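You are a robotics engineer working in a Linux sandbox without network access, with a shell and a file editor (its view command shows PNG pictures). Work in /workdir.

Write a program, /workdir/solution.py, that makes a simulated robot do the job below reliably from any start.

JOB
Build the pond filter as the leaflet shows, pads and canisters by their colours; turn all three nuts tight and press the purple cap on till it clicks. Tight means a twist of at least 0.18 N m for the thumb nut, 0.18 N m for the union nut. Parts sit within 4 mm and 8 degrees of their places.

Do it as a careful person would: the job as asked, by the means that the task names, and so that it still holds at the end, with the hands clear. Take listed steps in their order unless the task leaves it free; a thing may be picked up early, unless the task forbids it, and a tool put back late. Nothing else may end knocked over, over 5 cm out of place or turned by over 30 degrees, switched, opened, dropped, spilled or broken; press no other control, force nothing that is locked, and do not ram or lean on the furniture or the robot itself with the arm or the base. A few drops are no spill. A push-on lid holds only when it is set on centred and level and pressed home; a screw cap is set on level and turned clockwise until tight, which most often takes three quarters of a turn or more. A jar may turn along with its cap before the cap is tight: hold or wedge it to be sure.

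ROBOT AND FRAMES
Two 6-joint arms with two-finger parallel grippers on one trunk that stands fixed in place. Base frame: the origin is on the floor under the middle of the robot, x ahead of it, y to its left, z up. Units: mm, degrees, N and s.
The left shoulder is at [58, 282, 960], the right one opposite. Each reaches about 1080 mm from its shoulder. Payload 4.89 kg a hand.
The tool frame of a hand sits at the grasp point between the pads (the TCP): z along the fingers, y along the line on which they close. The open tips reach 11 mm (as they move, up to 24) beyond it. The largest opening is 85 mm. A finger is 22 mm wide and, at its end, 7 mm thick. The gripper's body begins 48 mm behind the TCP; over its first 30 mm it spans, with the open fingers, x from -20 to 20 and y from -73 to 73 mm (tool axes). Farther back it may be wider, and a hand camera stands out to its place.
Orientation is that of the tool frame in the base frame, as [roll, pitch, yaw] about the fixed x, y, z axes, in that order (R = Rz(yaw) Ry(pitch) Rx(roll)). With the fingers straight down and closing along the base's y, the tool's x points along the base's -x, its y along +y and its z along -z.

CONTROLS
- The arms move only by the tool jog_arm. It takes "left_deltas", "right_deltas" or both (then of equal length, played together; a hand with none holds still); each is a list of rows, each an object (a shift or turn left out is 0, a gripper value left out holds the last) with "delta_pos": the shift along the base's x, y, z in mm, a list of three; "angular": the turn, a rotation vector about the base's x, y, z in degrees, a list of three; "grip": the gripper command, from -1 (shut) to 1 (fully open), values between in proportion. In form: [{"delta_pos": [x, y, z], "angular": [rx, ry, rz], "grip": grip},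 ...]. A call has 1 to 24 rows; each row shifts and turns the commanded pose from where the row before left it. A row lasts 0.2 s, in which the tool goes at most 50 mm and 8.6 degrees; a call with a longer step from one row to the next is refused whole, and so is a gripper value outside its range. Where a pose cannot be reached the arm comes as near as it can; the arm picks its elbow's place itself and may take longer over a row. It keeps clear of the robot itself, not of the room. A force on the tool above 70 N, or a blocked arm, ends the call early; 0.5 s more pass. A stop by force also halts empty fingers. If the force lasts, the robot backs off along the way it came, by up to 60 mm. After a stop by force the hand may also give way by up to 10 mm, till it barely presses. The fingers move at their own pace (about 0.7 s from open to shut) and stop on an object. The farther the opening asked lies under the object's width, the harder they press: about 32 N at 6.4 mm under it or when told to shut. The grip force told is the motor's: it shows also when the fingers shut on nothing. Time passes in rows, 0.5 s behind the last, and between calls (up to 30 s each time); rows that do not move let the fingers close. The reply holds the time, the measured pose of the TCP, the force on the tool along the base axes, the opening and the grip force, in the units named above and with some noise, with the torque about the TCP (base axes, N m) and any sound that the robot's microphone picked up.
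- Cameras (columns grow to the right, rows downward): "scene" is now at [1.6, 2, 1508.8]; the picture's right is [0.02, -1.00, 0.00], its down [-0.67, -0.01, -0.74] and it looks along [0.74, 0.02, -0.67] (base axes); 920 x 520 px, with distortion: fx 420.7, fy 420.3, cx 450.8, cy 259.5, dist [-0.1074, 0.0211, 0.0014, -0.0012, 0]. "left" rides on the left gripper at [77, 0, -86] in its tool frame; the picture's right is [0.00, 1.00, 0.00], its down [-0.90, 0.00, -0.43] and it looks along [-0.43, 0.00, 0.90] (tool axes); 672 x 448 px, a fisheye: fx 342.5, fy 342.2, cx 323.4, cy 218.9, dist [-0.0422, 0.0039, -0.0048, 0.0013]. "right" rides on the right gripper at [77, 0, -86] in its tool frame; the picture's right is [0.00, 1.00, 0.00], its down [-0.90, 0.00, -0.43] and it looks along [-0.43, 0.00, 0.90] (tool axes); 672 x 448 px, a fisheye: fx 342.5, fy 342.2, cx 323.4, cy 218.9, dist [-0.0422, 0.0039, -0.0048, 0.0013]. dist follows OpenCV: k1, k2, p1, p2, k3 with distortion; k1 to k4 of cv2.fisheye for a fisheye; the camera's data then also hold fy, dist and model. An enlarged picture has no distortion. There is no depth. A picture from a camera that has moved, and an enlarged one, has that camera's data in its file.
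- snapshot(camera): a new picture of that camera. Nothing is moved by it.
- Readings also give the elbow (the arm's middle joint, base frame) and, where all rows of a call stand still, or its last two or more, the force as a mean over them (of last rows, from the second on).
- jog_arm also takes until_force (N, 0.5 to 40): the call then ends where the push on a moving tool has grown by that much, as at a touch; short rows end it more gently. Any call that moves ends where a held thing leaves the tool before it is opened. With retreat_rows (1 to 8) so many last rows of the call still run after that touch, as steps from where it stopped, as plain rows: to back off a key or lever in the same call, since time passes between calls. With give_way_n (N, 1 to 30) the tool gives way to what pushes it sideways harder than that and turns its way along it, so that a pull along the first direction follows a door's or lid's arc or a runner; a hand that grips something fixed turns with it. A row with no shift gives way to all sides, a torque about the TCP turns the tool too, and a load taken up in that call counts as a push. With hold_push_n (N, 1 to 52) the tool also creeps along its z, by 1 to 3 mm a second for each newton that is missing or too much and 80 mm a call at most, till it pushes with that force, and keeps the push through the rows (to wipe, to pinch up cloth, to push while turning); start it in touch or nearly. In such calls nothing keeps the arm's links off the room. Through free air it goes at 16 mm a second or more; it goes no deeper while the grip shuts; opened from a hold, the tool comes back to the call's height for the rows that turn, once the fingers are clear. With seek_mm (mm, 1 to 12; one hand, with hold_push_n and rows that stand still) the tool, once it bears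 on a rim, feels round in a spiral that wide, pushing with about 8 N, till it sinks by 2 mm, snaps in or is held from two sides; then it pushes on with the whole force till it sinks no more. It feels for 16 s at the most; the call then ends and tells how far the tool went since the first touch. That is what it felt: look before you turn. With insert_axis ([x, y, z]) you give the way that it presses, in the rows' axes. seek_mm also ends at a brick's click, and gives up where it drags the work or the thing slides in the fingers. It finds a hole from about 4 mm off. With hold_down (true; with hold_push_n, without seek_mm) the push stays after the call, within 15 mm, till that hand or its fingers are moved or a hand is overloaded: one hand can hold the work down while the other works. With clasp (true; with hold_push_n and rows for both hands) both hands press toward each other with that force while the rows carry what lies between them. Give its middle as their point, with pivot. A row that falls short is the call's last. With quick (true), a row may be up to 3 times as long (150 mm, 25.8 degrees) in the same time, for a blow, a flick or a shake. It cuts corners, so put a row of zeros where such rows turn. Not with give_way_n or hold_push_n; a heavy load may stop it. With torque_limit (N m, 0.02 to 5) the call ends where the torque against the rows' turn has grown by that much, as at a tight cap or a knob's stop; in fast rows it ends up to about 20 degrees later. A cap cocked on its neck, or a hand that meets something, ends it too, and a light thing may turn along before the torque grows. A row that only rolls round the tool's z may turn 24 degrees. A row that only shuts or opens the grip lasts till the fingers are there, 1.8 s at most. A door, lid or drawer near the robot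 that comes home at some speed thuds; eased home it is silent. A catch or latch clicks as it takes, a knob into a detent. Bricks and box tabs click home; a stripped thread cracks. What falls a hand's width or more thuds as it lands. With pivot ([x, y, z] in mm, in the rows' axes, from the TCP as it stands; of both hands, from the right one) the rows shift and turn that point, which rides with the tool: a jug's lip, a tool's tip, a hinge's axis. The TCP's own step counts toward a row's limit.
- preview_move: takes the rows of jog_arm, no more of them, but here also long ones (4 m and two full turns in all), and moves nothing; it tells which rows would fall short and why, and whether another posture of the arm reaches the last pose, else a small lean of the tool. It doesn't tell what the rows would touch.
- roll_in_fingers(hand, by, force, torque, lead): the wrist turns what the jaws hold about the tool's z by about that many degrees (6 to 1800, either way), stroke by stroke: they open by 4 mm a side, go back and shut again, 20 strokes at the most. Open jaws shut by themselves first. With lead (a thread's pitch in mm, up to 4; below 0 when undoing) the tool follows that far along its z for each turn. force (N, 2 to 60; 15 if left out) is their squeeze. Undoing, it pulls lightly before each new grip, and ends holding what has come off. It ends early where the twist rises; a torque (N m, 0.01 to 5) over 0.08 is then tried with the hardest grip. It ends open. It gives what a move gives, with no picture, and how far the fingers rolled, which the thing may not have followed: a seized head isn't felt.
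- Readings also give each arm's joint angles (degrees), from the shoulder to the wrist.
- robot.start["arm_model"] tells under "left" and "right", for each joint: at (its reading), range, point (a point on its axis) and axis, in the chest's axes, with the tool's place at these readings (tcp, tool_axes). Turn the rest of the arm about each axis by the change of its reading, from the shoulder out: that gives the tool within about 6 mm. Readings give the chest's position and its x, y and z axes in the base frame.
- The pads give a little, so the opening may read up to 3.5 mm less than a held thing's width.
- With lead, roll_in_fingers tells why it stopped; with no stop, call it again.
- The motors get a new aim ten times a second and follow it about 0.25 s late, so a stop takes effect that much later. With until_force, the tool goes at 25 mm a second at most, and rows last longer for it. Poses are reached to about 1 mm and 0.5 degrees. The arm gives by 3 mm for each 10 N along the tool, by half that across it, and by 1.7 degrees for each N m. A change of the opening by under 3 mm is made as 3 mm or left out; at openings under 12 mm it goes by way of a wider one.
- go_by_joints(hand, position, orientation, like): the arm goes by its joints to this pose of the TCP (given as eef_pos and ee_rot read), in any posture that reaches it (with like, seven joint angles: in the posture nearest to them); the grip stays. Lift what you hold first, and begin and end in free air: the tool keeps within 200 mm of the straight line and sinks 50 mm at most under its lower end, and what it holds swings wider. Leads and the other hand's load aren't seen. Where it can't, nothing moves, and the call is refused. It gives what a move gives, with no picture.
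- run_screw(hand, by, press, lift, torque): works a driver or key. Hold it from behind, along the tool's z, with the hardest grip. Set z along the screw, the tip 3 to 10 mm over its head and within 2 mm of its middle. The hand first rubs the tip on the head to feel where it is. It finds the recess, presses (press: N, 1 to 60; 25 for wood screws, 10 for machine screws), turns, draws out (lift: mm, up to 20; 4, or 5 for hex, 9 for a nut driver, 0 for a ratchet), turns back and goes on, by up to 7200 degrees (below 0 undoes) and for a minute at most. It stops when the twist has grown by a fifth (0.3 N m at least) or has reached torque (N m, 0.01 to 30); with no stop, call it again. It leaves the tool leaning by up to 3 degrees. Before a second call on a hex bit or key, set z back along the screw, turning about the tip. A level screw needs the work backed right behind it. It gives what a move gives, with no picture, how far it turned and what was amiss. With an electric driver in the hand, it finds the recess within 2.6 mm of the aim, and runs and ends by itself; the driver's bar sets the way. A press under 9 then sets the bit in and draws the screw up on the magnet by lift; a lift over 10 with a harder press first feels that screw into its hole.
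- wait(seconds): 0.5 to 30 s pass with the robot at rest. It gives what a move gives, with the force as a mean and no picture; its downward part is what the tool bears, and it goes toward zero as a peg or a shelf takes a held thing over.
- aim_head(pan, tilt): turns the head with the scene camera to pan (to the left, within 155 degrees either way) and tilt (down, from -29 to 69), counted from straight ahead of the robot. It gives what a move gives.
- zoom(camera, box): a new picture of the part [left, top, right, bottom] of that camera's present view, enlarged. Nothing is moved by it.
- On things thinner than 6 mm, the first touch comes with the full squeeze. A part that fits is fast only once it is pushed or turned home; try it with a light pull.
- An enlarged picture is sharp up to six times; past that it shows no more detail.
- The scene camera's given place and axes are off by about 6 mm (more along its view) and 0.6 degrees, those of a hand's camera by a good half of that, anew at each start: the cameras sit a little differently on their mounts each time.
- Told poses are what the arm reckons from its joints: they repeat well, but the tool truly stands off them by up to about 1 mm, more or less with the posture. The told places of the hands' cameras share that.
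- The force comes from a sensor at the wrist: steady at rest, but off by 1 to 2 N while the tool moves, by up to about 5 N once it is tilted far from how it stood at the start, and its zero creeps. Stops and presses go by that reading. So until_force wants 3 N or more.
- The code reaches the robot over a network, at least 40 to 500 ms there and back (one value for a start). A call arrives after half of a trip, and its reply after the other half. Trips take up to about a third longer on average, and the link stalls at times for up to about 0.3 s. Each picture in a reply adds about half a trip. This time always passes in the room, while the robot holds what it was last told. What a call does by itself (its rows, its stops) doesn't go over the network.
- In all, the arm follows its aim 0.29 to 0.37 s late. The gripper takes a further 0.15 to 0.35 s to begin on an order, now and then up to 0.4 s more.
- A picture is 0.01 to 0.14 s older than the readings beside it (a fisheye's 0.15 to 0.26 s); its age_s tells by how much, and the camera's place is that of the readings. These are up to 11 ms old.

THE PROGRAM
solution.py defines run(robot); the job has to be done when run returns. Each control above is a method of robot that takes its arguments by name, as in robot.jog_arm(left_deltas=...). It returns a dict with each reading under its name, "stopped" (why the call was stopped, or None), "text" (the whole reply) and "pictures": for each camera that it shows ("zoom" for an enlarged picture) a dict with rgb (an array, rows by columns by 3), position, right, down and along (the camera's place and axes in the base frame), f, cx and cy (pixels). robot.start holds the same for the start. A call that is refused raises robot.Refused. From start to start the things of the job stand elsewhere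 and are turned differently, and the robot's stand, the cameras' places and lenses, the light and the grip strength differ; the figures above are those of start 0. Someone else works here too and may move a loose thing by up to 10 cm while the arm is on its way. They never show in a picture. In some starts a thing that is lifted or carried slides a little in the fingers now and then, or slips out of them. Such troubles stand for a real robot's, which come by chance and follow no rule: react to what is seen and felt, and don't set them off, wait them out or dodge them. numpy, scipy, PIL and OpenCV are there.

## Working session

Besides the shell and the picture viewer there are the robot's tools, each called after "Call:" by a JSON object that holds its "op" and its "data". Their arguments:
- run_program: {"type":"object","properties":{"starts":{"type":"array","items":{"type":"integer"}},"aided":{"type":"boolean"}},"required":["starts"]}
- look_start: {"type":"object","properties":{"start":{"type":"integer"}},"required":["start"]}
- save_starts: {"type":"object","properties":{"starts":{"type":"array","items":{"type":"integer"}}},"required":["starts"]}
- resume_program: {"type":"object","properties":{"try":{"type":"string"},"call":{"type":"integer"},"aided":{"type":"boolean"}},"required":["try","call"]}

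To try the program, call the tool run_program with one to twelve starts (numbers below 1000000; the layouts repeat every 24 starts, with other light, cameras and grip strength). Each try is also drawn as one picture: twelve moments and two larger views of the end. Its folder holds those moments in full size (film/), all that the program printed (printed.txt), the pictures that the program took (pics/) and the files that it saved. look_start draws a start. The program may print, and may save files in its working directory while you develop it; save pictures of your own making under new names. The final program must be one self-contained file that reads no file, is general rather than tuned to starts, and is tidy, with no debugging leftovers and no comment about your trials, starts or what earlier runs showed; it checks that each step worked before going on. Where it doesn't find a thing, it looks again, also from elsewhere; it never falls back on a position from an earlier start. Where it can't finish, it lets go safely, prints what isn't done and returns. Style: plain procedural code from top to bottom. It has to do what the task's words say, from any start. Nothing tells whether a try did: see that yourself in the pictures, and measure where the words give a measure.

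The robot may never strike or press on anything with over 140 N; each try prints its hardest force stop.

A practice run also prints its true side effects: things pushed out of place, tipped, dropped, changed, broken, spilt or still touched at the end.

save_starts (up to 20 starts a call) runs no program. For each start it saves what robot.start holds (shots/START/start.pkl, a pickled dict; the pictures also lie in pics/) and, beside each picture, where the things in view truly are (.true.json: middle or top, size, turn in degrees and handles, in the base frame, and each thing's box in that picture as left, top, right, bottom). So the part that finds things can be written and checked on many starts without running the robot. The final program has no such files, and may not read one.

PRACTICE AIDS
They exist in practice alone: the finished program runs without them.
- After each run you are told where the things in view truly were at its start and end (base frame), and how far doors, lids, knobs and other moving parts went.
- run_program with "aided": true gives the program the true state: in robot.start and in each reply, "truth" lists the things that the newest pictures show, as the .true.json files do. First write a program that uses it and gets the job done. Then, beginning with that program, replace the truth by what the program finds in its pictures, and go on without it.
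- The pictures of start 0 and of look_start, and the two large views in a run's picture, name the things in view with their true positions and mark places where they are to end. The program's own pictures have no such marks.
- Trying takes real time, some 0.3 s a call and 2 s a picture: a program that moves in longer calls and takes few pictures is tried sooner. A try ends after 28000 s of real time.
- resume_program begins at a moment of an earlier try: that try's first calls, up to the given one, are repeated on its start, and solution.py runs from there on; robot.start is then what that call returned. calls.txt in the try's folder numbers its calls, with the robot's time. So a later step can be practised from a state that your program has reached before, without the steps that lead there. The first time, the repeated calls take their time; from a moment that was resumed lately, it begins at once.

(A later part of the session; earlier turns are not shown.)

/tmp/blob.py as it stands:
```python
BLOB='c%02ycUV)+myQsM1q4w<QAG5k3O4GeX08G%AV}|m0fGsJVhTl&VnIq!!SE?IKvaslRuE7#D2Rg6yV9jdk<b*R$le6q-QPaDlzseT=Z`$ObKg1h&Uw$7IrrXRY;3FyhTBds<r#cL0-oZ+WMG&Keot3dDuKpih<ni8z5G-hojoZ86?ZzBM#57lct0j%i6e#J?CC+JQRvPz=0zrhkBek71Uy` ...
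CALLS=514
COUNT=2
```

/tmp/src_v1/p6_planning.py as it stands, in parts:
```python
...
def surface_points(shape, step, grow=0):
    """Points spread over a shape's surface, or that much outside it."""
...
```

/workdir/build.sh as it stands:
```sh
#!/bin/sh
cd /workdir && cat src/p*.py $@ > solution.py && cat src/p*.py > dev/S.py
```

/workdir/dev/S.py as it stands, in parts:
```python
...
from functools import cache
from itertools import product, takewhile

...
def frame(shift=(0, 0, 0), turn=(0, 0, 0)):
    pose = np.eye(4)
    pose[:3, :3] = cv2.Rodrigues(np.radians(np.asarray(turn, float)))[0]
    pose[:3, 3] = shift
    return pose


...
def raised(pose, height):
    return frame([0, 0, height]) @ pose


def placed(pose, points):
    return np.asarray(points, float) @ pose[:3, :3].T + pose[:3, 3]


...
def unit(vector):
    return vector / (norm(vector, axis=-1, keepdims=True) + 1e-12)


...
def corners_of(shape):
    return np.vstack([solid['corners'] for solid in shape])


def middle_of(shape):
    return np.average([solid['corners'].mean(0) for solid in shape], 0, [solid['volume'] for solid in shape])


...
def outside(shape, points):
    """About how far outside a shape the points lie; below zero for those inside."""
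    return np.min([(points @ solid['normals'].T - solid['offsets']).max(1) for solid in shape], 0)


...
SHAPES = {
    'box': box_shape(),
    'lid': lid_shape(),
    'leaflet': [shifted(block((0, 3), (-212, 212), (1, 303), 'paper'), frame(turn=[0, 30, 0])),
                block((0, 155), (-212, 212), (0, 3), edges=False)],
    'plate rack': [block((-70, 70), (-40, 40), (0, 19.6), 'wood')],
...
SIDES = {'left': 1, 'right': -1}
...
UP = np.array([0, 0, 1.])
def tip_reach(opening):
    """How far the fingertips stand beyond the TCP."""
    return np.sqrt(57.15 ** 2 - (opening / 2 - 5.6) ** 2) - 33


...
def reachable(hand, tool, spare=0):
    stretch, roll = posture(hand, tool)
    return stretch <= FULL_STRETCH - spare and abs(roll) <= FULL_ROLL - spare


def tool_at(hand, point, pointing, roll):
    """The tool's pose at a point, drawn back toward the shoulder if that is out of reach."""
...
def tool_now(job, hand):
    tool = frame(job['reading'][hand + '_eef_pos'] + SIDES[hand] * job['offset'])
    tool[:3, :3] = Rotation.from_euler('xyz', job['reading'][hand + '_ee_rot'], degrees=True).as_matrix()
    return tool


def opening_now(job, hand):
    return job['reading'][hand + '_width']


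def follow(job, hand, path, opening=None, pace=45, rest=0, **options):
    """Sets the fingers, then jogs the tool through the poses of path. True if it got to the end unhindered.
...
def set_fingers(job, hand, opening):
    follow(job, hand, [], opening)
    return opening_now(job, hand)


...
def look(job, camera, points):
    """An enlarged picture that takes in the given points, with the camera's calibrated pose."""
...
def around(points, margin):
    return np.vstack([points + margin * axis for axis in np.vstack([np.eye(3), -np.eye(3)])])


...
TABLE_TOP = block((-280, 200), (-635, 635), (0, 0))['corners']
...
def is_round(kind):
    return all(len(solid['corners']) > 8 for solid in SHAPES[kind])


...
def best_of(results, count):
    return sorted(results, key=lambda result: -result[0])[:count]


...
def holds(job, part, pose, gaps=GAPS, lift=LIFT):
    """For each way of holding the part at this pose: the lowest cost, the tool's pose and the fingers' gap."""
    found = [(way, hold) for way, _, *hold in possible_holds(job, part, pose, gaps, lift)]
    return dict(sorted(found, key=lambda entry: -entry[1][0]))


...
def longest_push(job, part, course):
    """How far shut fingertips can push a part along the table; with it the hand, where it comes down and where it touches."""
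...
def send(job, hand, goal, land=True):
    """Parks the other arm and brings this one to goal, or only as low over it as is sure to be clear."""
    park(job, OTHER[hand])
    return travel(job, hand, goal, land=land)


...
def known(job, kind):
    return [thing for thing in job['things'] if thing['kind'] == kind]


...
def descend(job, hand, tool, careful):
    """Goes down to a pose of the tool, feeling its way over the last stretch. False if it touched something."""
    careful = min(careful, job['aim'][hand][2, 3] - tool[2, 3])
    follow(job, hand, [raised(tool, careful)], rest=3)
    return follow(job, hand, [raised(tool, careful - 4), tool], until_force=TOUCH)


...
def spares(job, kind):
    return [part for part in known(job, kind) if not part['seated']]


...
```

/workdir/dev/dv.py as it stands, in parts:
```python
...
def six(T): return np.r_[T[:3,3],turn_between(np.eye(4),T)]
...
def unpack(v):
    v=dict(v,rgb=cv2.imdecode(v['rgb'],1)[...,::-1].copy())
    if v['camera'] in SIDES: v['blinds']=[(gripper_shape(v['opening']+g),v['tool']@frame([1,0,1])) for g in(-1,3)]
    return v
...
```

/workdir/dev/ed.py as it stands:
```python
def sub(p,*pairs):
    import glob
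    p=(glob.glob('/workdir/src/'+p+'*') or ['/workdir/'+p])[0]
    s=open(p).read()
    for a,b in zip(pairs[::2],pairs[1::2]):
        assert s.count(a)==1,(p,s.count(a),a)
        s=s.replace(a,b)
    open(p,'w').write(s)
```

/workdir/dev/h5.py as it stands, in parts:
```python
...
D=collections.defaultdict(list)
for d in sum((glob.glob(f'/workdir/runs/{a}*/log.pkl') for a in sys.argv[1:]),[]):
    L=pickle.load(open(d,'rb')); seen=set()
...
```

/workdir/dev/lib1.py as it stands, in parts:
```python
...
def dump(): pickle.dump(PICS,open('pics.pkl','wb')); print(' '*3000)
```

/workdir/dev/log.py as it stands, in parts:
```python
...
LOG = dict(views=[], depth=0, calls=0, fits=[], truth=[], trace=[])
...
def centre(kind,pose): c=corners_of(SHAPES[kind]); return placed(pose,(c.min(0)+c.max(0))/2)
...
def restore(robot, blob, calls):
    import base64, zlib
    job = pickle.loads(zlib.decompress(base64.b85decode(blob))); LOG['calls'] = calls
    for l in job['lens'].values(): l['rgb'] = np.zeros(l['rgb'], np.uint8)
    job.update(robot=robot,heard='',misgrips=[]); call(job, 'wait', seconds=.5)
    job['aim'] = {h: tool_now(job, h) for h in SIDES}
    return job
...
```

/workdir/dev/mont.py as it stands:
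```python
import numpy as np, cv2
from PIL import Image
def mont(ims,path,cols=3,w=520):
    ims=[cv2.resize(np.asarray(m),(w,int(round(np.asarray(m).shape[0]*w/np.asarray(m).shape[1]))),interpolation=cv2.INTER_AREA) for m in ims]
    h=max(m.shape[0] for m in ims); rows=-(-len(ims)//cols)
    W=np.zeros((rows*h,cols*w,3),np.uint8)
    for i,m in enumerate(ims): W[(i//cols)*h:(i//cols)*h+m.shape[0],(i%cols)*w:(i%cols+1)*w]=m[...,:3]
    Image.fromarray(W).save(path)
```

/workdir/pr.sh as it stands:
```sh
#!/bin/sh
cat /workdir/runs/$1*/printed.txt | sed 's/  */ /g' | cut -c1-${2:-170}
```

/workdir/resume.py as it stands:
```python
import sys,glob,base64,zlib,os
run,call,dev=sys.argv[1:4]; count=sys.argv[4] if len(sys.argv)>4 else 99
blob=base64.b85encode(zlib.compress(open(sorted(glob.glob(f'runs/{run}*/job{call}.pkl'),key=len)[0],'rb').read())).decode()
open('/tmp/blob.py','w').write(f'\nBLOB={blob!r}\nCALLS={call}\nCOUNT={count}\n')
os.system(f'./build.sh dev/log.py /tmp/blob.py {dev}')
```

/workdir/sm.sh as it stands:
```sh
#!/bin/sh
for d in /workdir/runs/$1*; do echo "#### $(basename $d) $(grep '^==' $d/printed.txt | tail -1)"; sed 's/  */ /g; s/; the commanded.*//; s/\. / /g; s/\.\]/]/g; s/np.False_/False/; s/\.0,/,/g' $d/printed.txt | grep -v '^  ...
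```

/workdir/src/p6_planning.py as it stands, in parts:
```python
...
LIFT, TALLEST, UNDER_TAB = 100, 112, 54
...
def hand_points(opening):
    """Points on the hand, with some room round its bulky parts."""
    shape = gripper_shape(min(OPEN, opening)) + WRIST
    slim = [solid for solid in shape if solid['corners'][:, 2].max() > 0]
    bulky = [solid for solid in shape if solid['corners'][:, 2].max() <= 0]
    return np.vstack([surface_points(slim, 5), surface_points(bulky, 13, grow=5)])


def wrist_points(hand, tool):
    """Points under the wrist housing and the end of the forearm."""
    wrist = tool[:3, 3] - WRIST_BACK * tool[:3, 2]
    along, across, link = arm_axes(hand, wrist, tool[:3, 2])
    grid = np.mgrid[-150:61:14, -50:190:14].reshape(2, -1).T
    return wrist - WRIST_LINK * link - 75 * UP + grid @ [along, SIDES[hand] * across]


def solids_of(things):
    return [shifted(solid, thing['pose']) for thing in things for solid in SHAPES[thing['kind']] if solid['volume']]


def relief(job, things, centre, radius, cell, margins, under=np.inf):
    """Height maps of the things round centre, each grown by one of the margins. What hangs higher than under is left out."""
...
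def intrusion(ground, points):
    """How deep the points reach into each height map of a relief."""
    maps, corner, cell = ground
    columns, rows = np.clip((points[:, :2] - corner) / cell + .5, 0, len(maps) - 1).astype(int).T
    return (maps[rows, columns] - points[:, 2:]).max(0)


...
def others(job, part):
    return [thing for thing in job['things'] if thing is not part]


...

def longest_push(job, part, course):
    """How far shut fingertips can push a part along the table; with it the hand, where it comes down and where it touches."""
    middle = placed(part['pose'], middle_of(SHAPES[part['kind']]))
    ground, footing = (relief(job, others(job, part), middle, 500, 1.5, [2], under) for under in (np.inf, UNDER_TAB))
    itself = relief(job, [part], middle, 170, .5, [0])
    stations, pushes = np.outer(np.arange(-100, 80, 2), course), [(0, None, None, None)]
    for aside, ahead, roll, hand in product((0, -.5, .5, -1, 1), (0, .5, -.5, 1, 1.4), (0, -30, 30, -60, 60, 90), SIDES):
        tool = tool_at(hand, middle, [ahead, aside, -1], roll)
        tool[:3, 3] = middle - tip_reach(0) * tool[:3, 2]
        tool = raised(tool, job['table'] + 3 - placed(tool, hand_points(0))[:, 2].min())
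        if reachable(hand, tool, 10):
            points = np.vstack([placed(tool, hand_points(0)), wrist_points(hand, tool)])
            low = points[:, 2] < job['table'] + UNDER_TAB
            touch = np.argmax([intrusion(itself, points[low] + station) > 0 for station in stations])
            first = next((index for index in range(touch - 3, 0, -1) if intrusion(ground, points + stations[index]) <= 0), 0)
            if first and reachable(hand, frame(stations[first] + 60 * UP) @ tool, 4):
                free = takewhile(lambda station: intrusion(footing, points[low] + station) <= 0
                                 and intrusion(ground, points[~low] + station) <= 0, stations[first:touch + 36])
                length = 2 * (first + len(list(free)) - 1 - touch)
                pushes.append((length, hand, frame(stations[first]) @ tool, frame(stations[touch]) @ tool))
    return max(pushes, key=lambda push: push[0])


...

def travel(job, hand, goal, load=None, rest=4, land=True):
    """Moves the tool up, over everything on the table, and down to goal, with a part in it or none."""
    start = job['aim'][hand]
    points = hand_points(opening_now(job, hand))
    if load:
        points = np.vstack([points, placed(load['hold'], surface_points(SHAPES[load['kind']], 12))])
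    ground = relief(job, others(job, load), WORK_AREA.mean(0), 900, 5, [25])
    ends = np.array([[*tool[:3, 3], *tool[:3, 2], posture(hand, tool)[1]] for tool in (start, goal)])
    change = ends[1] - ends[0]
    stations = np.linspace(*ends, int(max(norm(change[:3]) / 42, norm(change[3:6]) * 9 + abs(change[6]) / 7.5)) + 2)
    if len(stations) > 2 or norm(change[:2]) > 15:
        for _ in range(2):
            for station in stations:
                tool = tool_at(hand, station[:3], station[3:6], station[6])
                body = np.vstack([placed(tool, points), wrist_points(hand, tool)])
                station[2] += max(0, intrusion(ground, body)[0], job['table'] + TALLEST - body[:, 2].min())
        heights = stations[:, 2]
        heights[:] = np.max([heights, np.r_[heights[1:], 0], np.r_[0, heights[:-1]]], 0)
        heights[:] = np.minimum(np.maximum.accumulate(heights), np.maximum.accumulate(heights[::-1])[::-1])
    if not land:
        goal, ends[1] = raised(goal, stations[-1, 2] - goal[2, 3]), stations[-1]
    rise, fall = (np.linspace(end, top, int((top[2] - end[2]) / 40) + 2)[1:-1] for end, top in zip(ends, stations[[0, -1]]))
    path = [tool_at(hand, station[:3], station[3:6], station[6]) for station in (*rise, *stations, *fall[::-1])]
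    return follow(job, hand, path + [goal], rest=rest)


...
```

```bash
cd /workdir/dev && cat tr.py | head -20; python tr.py 035_start38 430 435 | cut -c1-200; python tr.py 035_start38 453 458| cut -c1-200; python tr.py 035_start38 466 473| cut -c1-200; cd ..; ./pr.sh 035_start38 150 | awk '/== union nut/{f=1} f{print}' | grep -v 'm side' | head -30
```

```text
from dv import *
import glob
L=pickle.load(open(glob.glob(f'/workdir/runs/{sys.argv[1]}/log.pkl')[0],'rb'))
for n,c,k,hs,r in L['trace']:
    if int(sys.argv[2])<=n<=int(sys.argv[3]):
        h=hs[0].split('_')[0] if hs else None
        print(n,c,k if c!='zoom' else '',*([h,r['time'],r[h+'_eef_pos'],r[h+'_ft_force'],r[h+'_width'],r[h+'_grip_force'],(r['stopped'] or '')[:60],r.get('heard','')] if h else []))
430 jog_arm {} right 1158.2 [960.8, -148.3, 956.5] [0.6, -0.5, 0.4] 44.9 0.1  
431 jog_arm {} right 1160.2 [959.8, -148.5, 880.4] [0.6, -0.3, 0.8] 44.9 0.0  
432 jog_arm {'until_force': 6} right 1162.3 [959.8, -148.8, 856.1] [0.6, -0.2, 0.6] 44.9 0.1  
433 jog_arm {} right 1164.8 [959.7, -148.8, 856.5] [0.3, -0.1, 1.0] 30.4 28.3  
434 jog_arm {} right 1166.4 [960.5, -148.8, 897.1] [0.0, -0.3, -0.1] 0.0 22.8 stopped in row 3 (right hand): the held thing left the tool; 
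435 jog_arm {} right 1168.8 [960.1, -148.9, 957.6] [0.5, -0.4, 0.2] 8.0 0.1  
453 jog_arm {} left 1216.6 [952.2, -140.1, 952.6] [2.0, -1.3, -1.6] 45.2 0.1  
454 jog_arm {} left 1218.6 [952.7, -139.9, 877.6] [1.8, -0.9, -1.3] 45.2 0.2  
455 jog_arm {'until_force': 6} left 1220.7 [952.5, -140.1, 852.8] [2.3, -1.2, -0.9] 45.2 0.1  
456 jog_arm {} left 1222.5 [952.5, -140.1, 852.8] [2.4, -0.9, -0.9] 30.4 29.2  
457 jog_arm {} left 1224.2 [953.1, -139.8, 893.2] [2.0, -1.1, -1.7] 0.0 21.5 stopped in row 3 (left hand): the held thing left the tool;  
458 jog_arm {} left 1226.7 [953.4, -139.8, 953.4] [1.8, -0.8, -1.5] 8.0 0.1  
466 jog_arm {} right 1248.9 [906.6, -180.7, 958.7] [0.5, 0.4, 0.3] 85.2 0.1  
467 zoom 
468 jog_arm {} right 1252.7 [822.0, -180.8, 934.9] [1.5, 0.2, 1.5] 85.2 0.0  
469 zoom 
470 jog_arm {} right 1257.0 [901.3, -282.6, 928.5] [0.5, -0.5, -0.7] 85.2 0.1  
471 zoom 
472 jog_arm {} right 1265.5 [560.6, -529.8, 1170.8] [0.9, -0.6, -0.2] 85.2 0.0  
473 zoom 
== union nut (0, 83, 36.3) True call 426 t=1143
 plan sleeve [ 966. -147. 740.] ('13.8', ('right', 0, -20), True, [890.0, 7.0, 759.0]) 0.5s
 m 100 sleeve [ 5.3 2.7 0. -0. 0. 0. ] 0.23 TRUE[-6.5 -2.8 0.4] y-56 t0
 m 100 sleeve [-1. 0.1 0. 0. -0. -0. ] 0.96 TRUE[-0.2 -0.1 0.4] y-56 t0
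 !! 434 stopped in row 3 (right hand): the held thing left the tool; the commanded pose is now the measured one []
 SCOUR 103 sleeve [ 965. -140.] 0.94 [ 964. -145. 792.] t0 TRUE[0. 0.1 0.5] y-61 t0 3s
 take False sleeve ('right', 0, -20) 85.2 0.1 call 448
 plan sleeve [ 964. -145. 740.] ('25.8', ('left', 0, -50), True, [890.0, 7.0, 759.0]) 0.3s
 m 107 sleeve [ 9. -2.5 0. -0. 0. 0. ] 0.29 TRUE[-9. 2.6 0.4] y-61 t0
 m 107 sleeve [ 0.6 0.2 0.1 0. -0. -0. ] 0.92 TRUE[-0.6 -0.1 0.4] y-61 t0
 !! 457 stopped in row 3 (left hand): the held thing left the tool; the commanded pose is now the measured one []
 SCOUR 110 sleeve [ 925. -180.] 0.87 [ 940. -205. 753.] t88 TRUE[0.3 0.3 0.7] y-25 t87 3s
 take False sleeve ('left', 0, -50) 85.2 0.0 call 471
 plan sleeve [ 959. -157. 751.] None 0.5s
 SCOUR 116 sleeve [ 925. -180.] 0.87 [ 940. -205. 753.] t88 TRUE[-0. 0.3 0.9] y-25 t87 3s
 plan sleeve [ 960. -157. 751.] None 0.4s
 ASIDE None
 PUSH right [ 946. -284. 766.] [ 0. 0.7 -0.7] [-2. 16. 0.] 10s
 m 121 lid [ 0.3 0.1 0. -0. 0. -0.2] 0.66 TRUE[-0.2 -0.6 0.7] y-90 t0
 m 121 lid [ 0.1 -0.8 0. 0. 0. -0.2] 0.23 TRUE[-39.3 -0.3 0.7] y-90 t0
 FILTER 1 [ 0. 0. 0. 0. -0. 0.] TRUE[ 0.1 -0.5 0.7] y-90 t0
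 SCOUR 126 sleeve [ 925. -180.] 0.89 [ 935. -202. 753.] t88 TRUE[-0.4 -0.2 0.1] y-23 t88 3s
 plan sleeve [ 954. -153. 751.] None 0.4s
 SCOUR 132 sleeve [ 925. -180.] 0.88 [ 935. -202. 753.] t88 TRUE[-0.5 -0.2 -0. ] y-23 t88 3s
 plan sleeve [ 954. -153. 751.] None 0.5s
 ASIDE None
 PUSH None 10s
== sleeve (0, -92, -48.6) False call 526 t=1407
Not done: sleeve, lamp, cap
 
```

```bash
cd /workdir/dev && python -c "
from dv import *
L=pickle.load(open('../runs/035_start38/log.pkl','rb')); V=L['views']
cv2.imwrite('../pics/a.png',np.hstack([unpack(V[n])['rgb'][...,::-1] for n in (111,127)]))
"
```

```text
(no output)
```

View /workdir/pics/a.png

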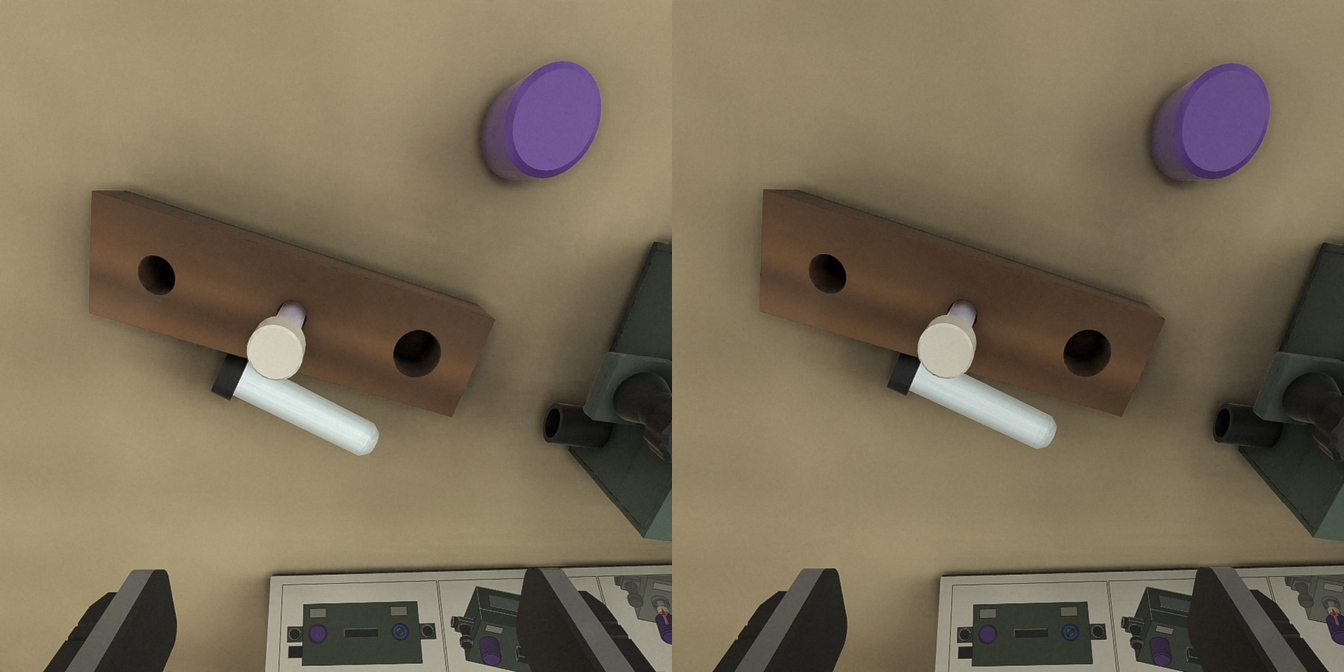

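```bash
cd /workdir/dev && cat > ev.py <<'EOF'
from dv import *
import glob,os
for d in sorted(sum((glob.glob(f'/workdir/runs/{a}*') for a in sys.argv[1:]),[])):
    if not os.path.exists(d+'/log.pkl'): continue
    L=pickle.load(open(d+'/log.pkl','rb')); T=L.get('trace',[])
    for i,(n,c,k,hs,r) in enumerate(T):
        if 'left the tool' in (r.get('stopped') or ''):
            h=hs[0][:-7]; j=i-1
            while j>0 and T[j-1][4].get(h+'_grip_force',9)>2: j-=1
            g=T[j][4]; p=T[i-1][4]
            print(d[-11:],n,h,'w',g.get(h+'_width'),'F',g.get(h+'_grip_force'),'dt %.1f'%(r['time']-g['time']),np.subtract(r[h+'_eef_pos'],g[h+'_eef_pos']).round(),r['stopped'][11:17],r.get('heard'))
    for f in L['fits']:
        if len(f[4])==9 and f[6]==20:
            dd=six(inv(f[5])@f[3]@inv(f[2])@f[5])
            if norm(dd[:3])>2.8 and f[7]>.55: print('    slide',d[-11:],f[0],f[1],dd.round(1),round(f[7],2))
EOF
python ev.py 022 023 028 034 035 | sed 's/  */ /g'
```

```text
/022_start1 171 left w 15.9 F 20.7 dt 3.1 [ 52. 74. 100.] row 5 thud
023_start10 98 left w 9.9 F 44.6 dt 5.5 [ 33. -477. 107.] row 15 None
023_start11 88 left w 6.6 F 20.2 dt 3.6 [ -44. -200. 107.] row 9 None
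028_start10 87 left w 6.7 F 20.3 dt 3.4 [ 37. -87. 113.] row 5 None
 slide 028_start10 21 ['plate'] [-0.8 -0.1 3.3 0.3 0.7 0.1] 0.69
 slide 028_start10 45 ['red pad'] [ 0.1 -0.1 7.3 0. 0.2 -0.2] 0.86
028_start11 145 left w 13.7 F 40.9 dt 3.9 [ 69. -160. 113.] row 10 thud
028_start11 183 left w 14.0 F 41.4 dt 2.7 [ 14. -20. 112.] row 4 None
028_start11 237 left w 14.0 F 41.3 dt 3.8 [ 36. -99. 142.] row 9 thud
 slide 028_start18 107 ['cap'] [ 0.7 -0.1 3. 0.1 2.9 -0.1] 0.83
 slide 028_start19 29 ['green pad'] [ 2.6 0. 6. 0.3 -0.3 -0.2] 0.83
 slide 028_start19 64 ['lid'] [ 2.5 -0.2 5.1 -0. 0.1 0.1] 0.8
/028_start9 70 left w 6.8 F 23.9 dt 2.8 [ 21. -78. 112.] row 5 None
034_start26 70 left w 6.0 F 34.6 dt 4.1 [ 82. -232. 92.] row 10 None
 slide 034_start27 93 ['red pad'] [ 1.4 0.1 -2.6 0.2 0.1 -0.1] 0.79
034_start29 86 left w 6.5 F 30.8 dt 2.9 [ 7. -96. 113.] row 5 thud
 slide 034_start29 40 ['red pad'] [ 3.7 -0. 7.3 0.4 -0.7 -0. ] 0.81
 slide 034_start29 52 ['brush'] [ 0.5 0. 3. 0.1 -1. -0. ] 0.8
 slide 034_start31 21 ['plate'] [-0.3 -0.1 3.8 0.5 0.9 0.1] 0.71
 slide 034_start31 61 ['lid'] [ 1.7 -0.1 4.1 0. -0.6 0.1] 0.8
 slide 034_start32 46 ['plate'] [ 0.6 -0.1 4.2 0.6 0.9 0.2] 0.68
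 slide 035_start27 17 ['plate'] [ 0.6 -0.1 5.8 0.2 0.4 -0. ] 0.72
 slide 035_start32 66 ['brush'] [ 0.7 0.1 3.1 -0.3 -0.7 0. ] 0.83
035_start33 167 left w 14.0 F 27.1 dt 3.7 [ -44. -107. 113.] row 10 thud
 slide 035_start36 21 ['plate'] [ 0.8 -0.1 7. 0.1 0.6 0.1] 0.71
 slide 035_start36 41 ['brush'] [ 0.6 0. 3.3 0.1 -0.6 -0. ] 0.81
 slide 035_start36 75 ['thumb nut'] [ 3.7 -0.1 2.5 0.1 -0.9 -0. ] 0.81
035_start38 434 right w 30.4 F 28.3 dt 1.6 [ 1. 0. 41.] row 3 None
035_start38 457 left w 30.4 F 29.2 dt 1.7 [ 1. 0. 40.] row 3 None
 slide 035_start38 50 ['brush'] [ 1. 0.2 -2.6 -0.2 -0.6 -0. ] 0.71
```

```bash
cd /workdir && grep -h "take True sleeve" runs/03[45]*/printed.txt runs/028*/printed.txt | sed 's/  */ /g; s/take True sleeve//; s/call.*//' | tr '\n' ';'; echo; grep "take True" runs/035_start38/printed.txt | sed 's/  */ /g; s/take True//; s/call.*//; s/(.*)//' | tr '\n' ';'; cat > dev/e31.py <<'EOF'
def tr(job,tag):
    p=known(job,'sleeve')[0]
    look(job,'right',around(placed(tool_now(job,'right'),[[0,0,20]]),45))
    t=[t for t in LOG['truth'] if t['name']=='quartz sleeve'][0]
    print(tag,t['centre'],t['yaw'],t['tilt'],opening_now(job,'right'),job['reading']['right_grip_force'],job['reading']['right_ft_force'])
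@guarded
def run(robot):
    job = restore(robot,BLOB,CALLS); hand='right'
    tr(job,'held')
    tool=job['aim'][hand]
    for h in (3,6,10,15,20,30,40,60):
        follow(job,hand,[raised(tool,h)]); tr(job,'up%d'%h)
EOF
python resume.py 035_start38 426 dev/e31.py
```

```text
  ('right', 0, -20) 29.9 43.5 ;  ('right', 0, -15) 30.5 42.9 ;  ('left', 0, -25) 30.4 33.8 ;  ('right', 0, -10) 30.8 40.2 ;  ('right', 0, -15) 30.1 43.0 ;  ('right', 0, -10) 30.8 28.9 ;  ('right', 0, -25) 30.0 34.1 ;  ('right', 0, -15) 30.8 38.4 ;  ('right', 0, -20) 30.8 26.9 ;  ('right', 0, -20) 30.4 41.9 ;  ('left', 0, -15) 29.9 26.0 ;  ('right', 0, -20) 30.4 33.1 ;  ('right', 0, -10) 30.8 34.5 ;  ('right', 0, -20) 30.0 34.3 ;  ('right', 0, -20) 30.4 34.8 ;  ('left', 0, -15) 30.7 44.5 ;  ('left', 0, -20) 30.2 42.2 ;  ('right', 0, -10) 30.9 28.9 ;  ('right', 0, -10) 30.4 37.0 ;  ('right', 0, -20) 30.8 39.2 ;
  plate  10.0 29.0 ;  plate  10.0 28.3 ;  blue pad  7.1 15.8 ;  green pad  6.8 18.0 ;  red pad  6.8 17.6 ;  brush  13.6 28.9 ;  brush  13.9 29.3 ;  brush  13.9 28.7 ;  brush  13.6 28.9 ;  black canister  16.0 28.6 ;  white canister  16.0 29.2 ;  lid  16.0 28.8 ;  thumb nut  28.1 29.4 ;  thumb nut  28.1 28.9 ;  hose tail  15.6 29.0 ;  union nut  36.0 28.9 ;
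```

Call:
{"op": "resume_program", "data": {"try": "035_start38", "call": 433, "aided": true}}

```text
start 38: the program ran to its end; ended at 1182 s after 18 calls; force stops 0; side effects: flt quartz is still touched; picture: runs/036_start38/film.png
truly, at the start (base frame, mm): filter brush middle [662.0, 403.0, 781.0], turned 18.0 degrees; filter brush middle [867.0, 590.0, 781.0], turned -80.0 degrees; filter brush middle [1051.0, 338.0, 781.0], turned -22.0 degrees; filter brush middle [729.0, 317.0, 781.0], turned -164.0 degrees; slotted plate middle [950.0, 528.0, 787.0], turned -85.0 degrees; slotted plate middle [953.0, 480.0, 787.0], turned -85.0 degrees; coarse foam pad middle [869.0, 371.0, 781.0], turned -80.0 degrees; medium foam pad middle [922.0, 295.0, 781.0], turned -101.0 degrees; fine foam pad middle [803.0, 535.0, 781.0], turned 2.0 degrees; zeolite canister middle [720.0, -140.0, 781.0], turned -56.0 degrees; carbon canister middle [645.0, -168.0, 781.0], turned 56.0 degrees; filter lid middle [744.0, 93.0, 769.0], turned -90.0 degrees; quartz sleeve middle [965.0, -147.0, 792.0], turned -56.0 degrees; ultraviolet lamp middle [880.0, -212.0, 796.0], turned -99.0 degrees; hose tail middle [869.0, -279.0, 794.0], turned -99.0 degrees; thumb nut middle [740.0, -254.0, 753.0], turned -112.0 degrees
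truly, at the end (base frame, mm): filter brush middle [920.0, 201.0, 787.0], turned 83.0 degrees; filter brush middle [860.0, 165.0, 787.0], turned -170.0 degrees; filter brush middle [861.0, 201.0, 787.0], turned -96.0 degrees; filter brush middle [920.0, 165.0, 787.0], turned 105.0 degrees; slotted plate middle [891.0, 41.0, 787.0], turned -90.0 degrees; slotted plate middle [891.0, 141.0, 787.0], turned -90.0 degrees; coarse foam pad middle [891.0, 119.0, 787.0], turned -90.0 degrees; medium foam pad middle [890.0, 91.0, 787.0], turned -90.0 degrees; fine foam pad middle [891.0, 62.0, 787.0], turned -90.0 degrees; zeolite canister middle [853.0, 8.0, 787.0], turned -37.0 degrees; carbon canister middle [928.0, 7.0, 787.0], turned 69.0 degrees; filter lid middle [890.0, 99.0, 835.0], turned -90.0 degrees; quartz sleeve middle [965.0, -146.0, 846.0], turned -58.0 degrees; ultraviolet lamp middle [880.0, -212.0, 796.0], turned -99.0 degrees; hose tail middle [890.0, 182.0, 865.0], turned -76.0 degrees; thumb nut middle [891.0, 241.0, 834.0], turned -148.0 degrees
```

```bash
cd /workdir && ./pr.sh 036; cd dev; python -c "
from dv import *
L=pickle.load(open('../runs/036_start38/log.pkl','rb')); V=L['views']
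cv2.imwrite('../pics/a.png',np.hstack([cv2.resize(unpack(V[n])['rgb'][...,::-1],(448,448)) for n in (0,3,6)]))
"
```

```text
held [965.0, -147.0, 792.0] -56.0 0 30.4 28.9 [0.6, 0.0, 0.8]
up3 [965.0, -147.0, 795.0] -56.0 0 30.4 28.7 [0.6, 0.2, -0.2]
up6 [965.0, -146.0, 792.0] -58.0 1 29.9 3.6 [0.8, -0.2, -0.6]
up10 [965.0, -146.0, 796.0] -58.0 1 29.9 28.4 [0.6, 0.4, -0.3]
up15 [965.0, -146.0, 801.0] -58.0 1 29.9 29.1 [0.5, -0.5, 0.3]
up20 [965.0, -146.0, 806.0] -58.0 1 29.9 28.9 [0.5, 0.0, -0.3]
up30 [965.0, -146.0, 816.0] -58.0 1 29.9 28.8 [0.8, 0.1, -0.3]
up40 [965.0, -146.0, 826.0] -58.0 1 29.9 28.4 [0.4, 0.1, -0.2]
up60 [965.0, -146.0, 846.0] -58.0 1 29.9 28.6 [-0.2, -0.3, -0.8]
 
```

View /workdir/pics/a.png

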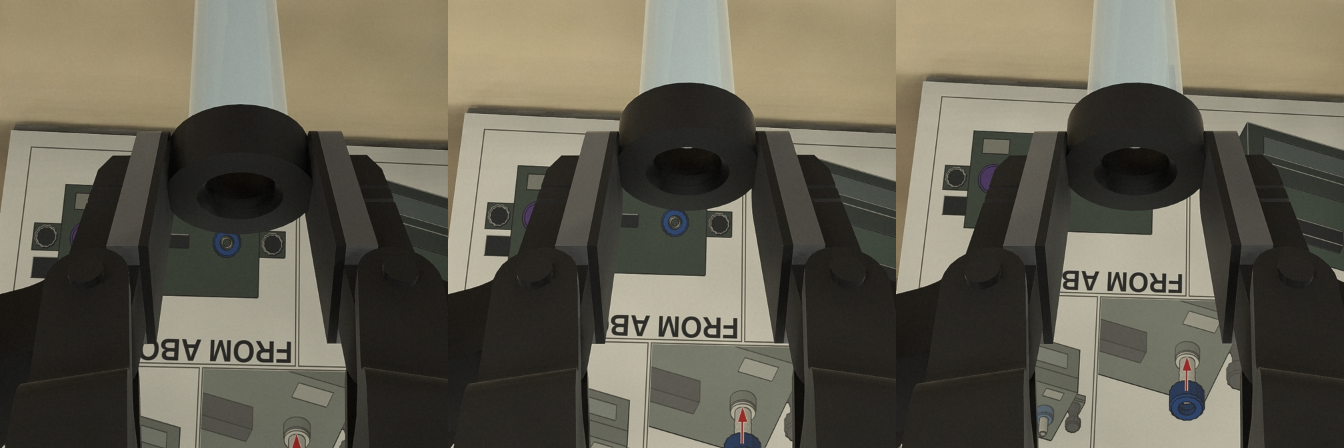

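```bash
cd /workdir/dev && cat > g14.py <<'EOF'
from dv import *
job=pickle.load(open('../runs/035_start38/job526.pkl','rb')); job['misgrips']=[]
p=known(job,'sleeve')[0]
for t in job['things']:
    if not t['seated']: print(t['kind'],six(t['pose']).round())
for ex in ([],['lamp'],['lamp','cap'],['leaflet'],['thumb nut','lid'],['tube rack']):
    j=dict(job,things=[t for t in job['things'] if t['kind'] not in ex])
    H=holds(j,p,p['pose']); print(ex,len(H),list(H)[-3:])
ax=unit(p['pose'][:3,2]*[1,1,0])
for a in range(0,360,30):
    c=frame(turn=a*UP)[:3,:3]@ax; r=longest_push(job,p,c); print(a,c[:2],r[0],r[1])
EOF
python g14.py
```

```text
leaflet [1065.   -1.  741.    0.   -0.    9.]
cap [ 788. -109.  740.   -0.   -0.    0.]
tube rack [ 881. -212.  740.    0.   -0.  171.]
plate rack [951. 507. 740.  -0.   0.   5.]
lamp [ 880. -212.  746.    0.   -0.  171.]
sleeve [ 954. -153.  751.  -19. -113.  117.]
[] 0 []
['lamp'] 0 []
['lamp', 'cap'] 0 []
['leaflet'] 0 []
['thumb nut', 'lid'] 0 []
['tube rack'] 25 [('right', 2, -75), ('right', 2, 75), ('right', 0, -35)]
0 [-0.35 -0.94] 0 None
30 [ 0.16 -0.99] 0 None
60 [ 0.63 -0.77] 0 None
90 [ 0.94 -0.35] 0 None
120 [0.99 0.16] 0 None
150 [0.77 0.63] 0 None
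180 [0.35 0.94] 0 None
210 [-0.16  0.99] 58 right
240 [-0.63  0.77] 30 right
270 [-0.94  0.35] 26 right
300 [-0.99 -0.16] 26 right
330 [-0.77 -0.63] 32 right
```

```bash
cd /workdir/dev && python - <<'EOF'
p='/workdir/src/p6_planning.py'; s=open(p).read()
a=s.index('def longest_push'); b=s.index('def travel')
s=s[:a]+'''def push_path(job, part, spot, course, length):
    """The hand, and its start and end, for pushing a spot of a part along a course with shut fingertips."""
    ground, footing = (relief(job, others(job, part), spot, 500, 1.5, [2], under) for under in (np.inf, UNDER_TAB))
    itself, stations = relief(job, [part], spot, 220, .5, [0]), np.outer(np.arange(-100, 140, 2), course)
    for aside, ahead, roll, hand in product((0, -.5, .5, -1, 1), (0, .5, -.5, 1, 1.4), (0, -30, 30, -60, 60, 90), SIDES):
        tool = tool_at(hand, spot, [ahead, aside, -1], roll)
        tool[:3, 3] = spot - tip_reach(0) * tool[:3, 2]
        tool = raised(tool, job['table'] + 3 - placed(tool, hand_points(0))[:, 2].min())
        if reachable(hand, frame((length - 15) * course) @ tool, 8):
            points = np.vstack([placed(tool, hand_points(0)), wrist_points(hand, tool)])
            low = points[:, 2] < job['table'] + UNDER_TAB
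            touch = next((index for index in range(60) if intrusion(itself, points[low] + stations[index]) > 0), 0)
            first = next((index for index in range(touch - 3, 0, -1) if intrusion(ground, points + stations[index]) <= 0), 0)
            path = stations[first:touch + length // 2 + 1]
            if (first and reachable(hand, frame(path[0] + 60 * UP) @ tool, 4) and reachable(hand, frame(path[0]) @ tool, 4)
                    and all(intrusion(footing, points[low] + station) <= 0 and intrusion(ground, points[~low] + station) <= 0
                            for station in path[::-1])):
                return hand, frame(path[0]) @ tool, frame(path[-1]) @ tool
    return None


def possible_pushes(job, part):
    """Yields the worth, the spot, the course and the length of each push for which a part has room.

    Pushed in its middle, a part keeps its heading; pushed at an end, it swings round the other end.
    """
    shape, walls = SHAPES[part['kind']], solids_of(others(job, part))
    long = 2 if is_round(part['kind']) and abs(part['pose'][2, 2]) < .7 else 0
    axis, size = unit(part['pose'][:3, long] * [1, 1, 0]), np.ptp(corners_of(shape)[:, long])
    for end, turn in product((0, 1, -1), range(0, 360, 15)):
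        spot = placed(part['pose'], middle_of(shape)) + .35 * end * size * axis
        course = placed(frame(turn=turn * UP), axis)
        if end * course @ axis > .3:
            continue
        for length in (12, 24, 40, 60):
            swing = np.degrees(end * np.sin(np.radians(turn)) * length / (.85 * size))
            pose = frame(spot + length * course, swing * UP) @ frame(-spot) @ part['pose']
            room = outside(walls, placed(pose, surface_points(shape, 6)))
            x, y, _ = placed(inv(job['box']['pose']) @ pose, middle_of(shape))
            if room.min() < -2 - .15 * length or abs(swing) > 45 or x < TABLE_TOP[0, 0] or abs(y) > TABLE_TOP[-1, 1]:
                break
            yield 30 * np.log1p(len(holds(job, part, pose))) + room.mean() - .3 * x, spot, course, length


def plan_push(job, part):
    """The path of a push to where a part can be gripped, or at least has more room."""
    paths = (push_path(job, part, *push) for _, *push in best_of(possible_pushes(job, part), 150))
    return next(filter(None, paths), (None, None, None))


'''+s[b:]
open(p,'w').write(s)
from ed import sub
sub('p1','import product, takewhile','import product')
EOF
cd .. && ./build.sh && cd dev && cat > g9.py <<'EOF'
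from dv import *
ok=0;C=pickle.load(open(f'/tmp/cases{sys.argv[1]}.pkl','rb'))
for i,(job,p) in enumerate(C):
    if len(sys.argv)>2 and str(i) not in sys.argv[2:]: continue
    t=time.time(); mid=lambda:placed(inv(job['box']['pose'])@p['pose'],middle_of(SHAPES[p['kind']]))[:2].round(); r=[i,p['kind'],mid(),p['pose'][:2,2]]; n=len(holds(job,p,p['pose'])); k=0
    for k in range(3*(n==0)):
        P=best_of(possible_pushes(job,p),150); r+=['(%d %.0fs)'%(len(P),time.time()-t)]
        x=next((q for q in P if push_path(job,p,*q[1:])),None)
        if not x: r+=['NONE']; break
        _,spot,course,length=x; m=placed(p['pose'],middle_of(SHAPES[p['kind']])); d=spot-m
        sw=np.degrees(np.cross(d,course)[2]*length/(d@d+1e-9)*.35/.85)
        p['pose']=frame(spot+length*course,sw*UP)@frame(-spot)@p['pose']; n=len(holds(job,p,p['pose'])); r+=[mid(),round(sw),n]
        if n: break
    ok+=n>0
    if not n or k or len(C)<5: print(*r,'%.0fs'%(time.time()-t),flush=True)
print(ok,len(C))
EOF
python -c "
from dv import *
C=[]
for f,k in (('035_start38/job526','sleeve'),('026_start14/job514','hose tail'),('028_start11/job262','brush')):
    job=pickle.load(open(f'../runs/{f}.pkl','rb')); job['misgrips']=[]; C.append((job,spares(job,k)[0]))
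pickle.dump(C,open('/tmp/cases3.pkl','wb'))"
export OPENBLAS_NUM_THREADS=1; (timeout 570 python g9.py 3 > /tmp/o1 2>&1 & timeout 570 python g9.py 1 15 18 23 > /tmp/o2 2>&1; wait); cat /tmp/o1 /tmp/o2 | sed 's/  */ /g'
```

```text
0 sleeve [ 44. -306.] [-0.35 -0.94] (128 45s) [ 45. -294.] 0 0 (117 165s) [ 51. -234.] 0 2 206s
1 hose tail [ 16. -151.] [-0.47 0.87] (140 30s) NONE 131s
2 brush [ -7. 145.] [1. 0.08] (150 47s) [-65. 149.] 13 17 55s
2 3
18 union nut [ -3. -143.] [-1. -0.] (125 25s) NONE 122s
2 24
```

```bash
cd /workdir && cat > dev/e32.py <<'EOF'
def tr(job,tag):
    look(job,'right',around(placed(tool_now(job,'right'),[[0,0,20]]),85))
    t=[t for t in LOG['truth'] if t['name']=='quartz sleeve'][0]
    print(tag,t['centre'],t['yaw'],t['tilt'],job['reading']['right_eef_pos'],job['reading']['right_ft_force'],job['reading']['stopped']); return np.array(t['centre'])
@guarded
def run(robot):
    job = restore(robot,BLOB,CALLS); hand='right'; p=known(job,'sleeve')[0]; c=centre('sleeve',p['pose'])
    for shift in ([8,40,0],[30,-8,0],[0,-30,0]):
        tool=tool_at(hand,c,[.35,.45,-1],-30); tool[:3,3]=c-tip_reach(0)*tool[:3,2]
        low=placed(tool,hand_points(0)); low=low[low[:,2]<low[:,2].min()+.5].mean(0); tool=frame(c+11.5*UP-low)@tool
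        send(job,hand,raised(tool,60)); set_fingers(job,hand,0)
        descend(job,hand,raised(tool,-4),20); tr(job,'touch')
        follow(job,hand,[frame(shift)@job['aim'][hand]],pace=3,hold_push_n=5,insert_axis=[0,0,-1]); job['aim'][hand]=tool_now(job,hand); tr(job,'moved')
        follow(job,hand,[raised(job['aim'][hand],60)]); c=tr(job,'up')
EOF
python resume.py 035_start38 526 dev/e32.py
```

```text
(no output)
```

Call:
{"op": "resume_program", "data": {"try": "035_start38", "call": 526, "aided": true}}

```text
start 38: the program ran to its end; ended at 1453 s after 28 calls; force stops 0; side effects: none; picture: runs/037_start38/film.png
truly, at the start (base frame, mm): filter brush middle [662.0, 403.0, 781.0], turned 18.0 degrees; filter brush middle [867.0, 590.0, 781.0], turned -80.0 degrees; filter brush middle [1051.0, 338.0, 781.0], turned -22.0 degrees; filter brush middle [729.0, 317.0, 781.0], turned -164.0 degrees; slotted plate middle [950.0, 528.0, 787.0], turned -85.0 degrees; slotted plate middle [953.0, 480.0, 787.0], turned -85.0 degrees; coarse foam pad middle [869.0, 371.0, 781.0], turned -80.0 degrees; medium foam pad middle [922.0, 295.0, 781.0], turned -101.0 degrees; fine foam pad middle [803.0, 535.0, 781.0], turned 2.0 degrees; zeolite canister middle [720.0, -140.0, 781.0], turned -56.0 degrees; carbon canister middle [645.0, -168.0, 781.0], turned 56.0 degrees; filter lid middle [744.0, 93.0, 769.0], turned -90.0 degrees; quartz sleeve middle [965.0, -147.0, 792.0], turned -56.0 degrees; ultraviolet lamp middle [880.0, -212.0, 796.0], turned -99.0 degrees; hose tail middle [869.0, -279.0, 794.0], turned -99.0 degrees; thumb nut middle [740.0, -254.0, 753.0], turned -112.0 degrees
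truly, at the end (base frame, mm): filter lid middle [890.0, 99.0, 835.0], turned -90.0 degrees; quartz sleeve middle [1024.0, -178.0, 753.0], turned 58.0 degrees; ultraviolet lamp middle [879.0, -206.0, 797.0], turned -83.0 degrees; hose tail middle [890.0, 182.0, 865.0], turned -76.0 degrees; thumb nut middle [891.0, 241.0, 834.0], turned -148.0 degrees; thumb nut middle [890.0, -41.0, 834.0], turned -104.0 degrees; lamp cap middle [788.0, -109.0, 762.0], turned -1.0 degrees; union nut middle [890.0, 182.0, 851.0], turned 155.0 degrees; tube holder middle [881.0, -209.0, 760.0], turned -100.0 degrees; filter leaflet middle [1148.0, 6.0, 873.0], turned -80.0 degrees; filter tank middle [890.0, 100.0, 781.0], turned -90.0 degrees
```

```bash
cd /workdir && ./pr.sh 037 200
```

```text
touch [966.0, -144.0, 792.0] -69.0 0 [931.7, -201.2, 787.8] [1.3, -0.3, 1.8] None
moved [966.0, -144.0, 792.0] -69.0 0 [939.3, -163.6, 770.0] [-0.1, -7.3, 5.8] None
up [967.0, -144.0, 792.0] -68.0 0 [939.4, -160.9, 825.8] [0.6, -0.5, -0.6] None
touch [967.0, -144.0, 792.0] -68.0 1 [964.1, -143.8, 869.3] [0.1, 0.3, 6.6] stopped in row 1 (right hand): the force on the tool changed by as much as was asked; the commanded pose now lies on the row
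moved [982.0, -149.0, 792.0] -70.0 18 [993.9, -152.2, 869.1] [0.5, -0.2, 3.8] None
up [1020.0, -165.0, 754.0] -108.0 87 [993.6, -151.6, 926.8] [0.1, -0.8, -0.7] None
touch [1020.0, -165.0, 753.0] -108.0 88 [1016.7, -166.6, 790.0] [2.3, -0.9, 3.9] None
moved [1024.0, -178.0, 753.0] 58.0 87 [1016.9, -196.2, 783.2] [0.5, 0.3, 0.5] None
up [1024.0, -178.0, 753.0] 58.0 87 [1016.2, -196.4, 842.9] [0.7, -0.8, -0.9] None
 
```

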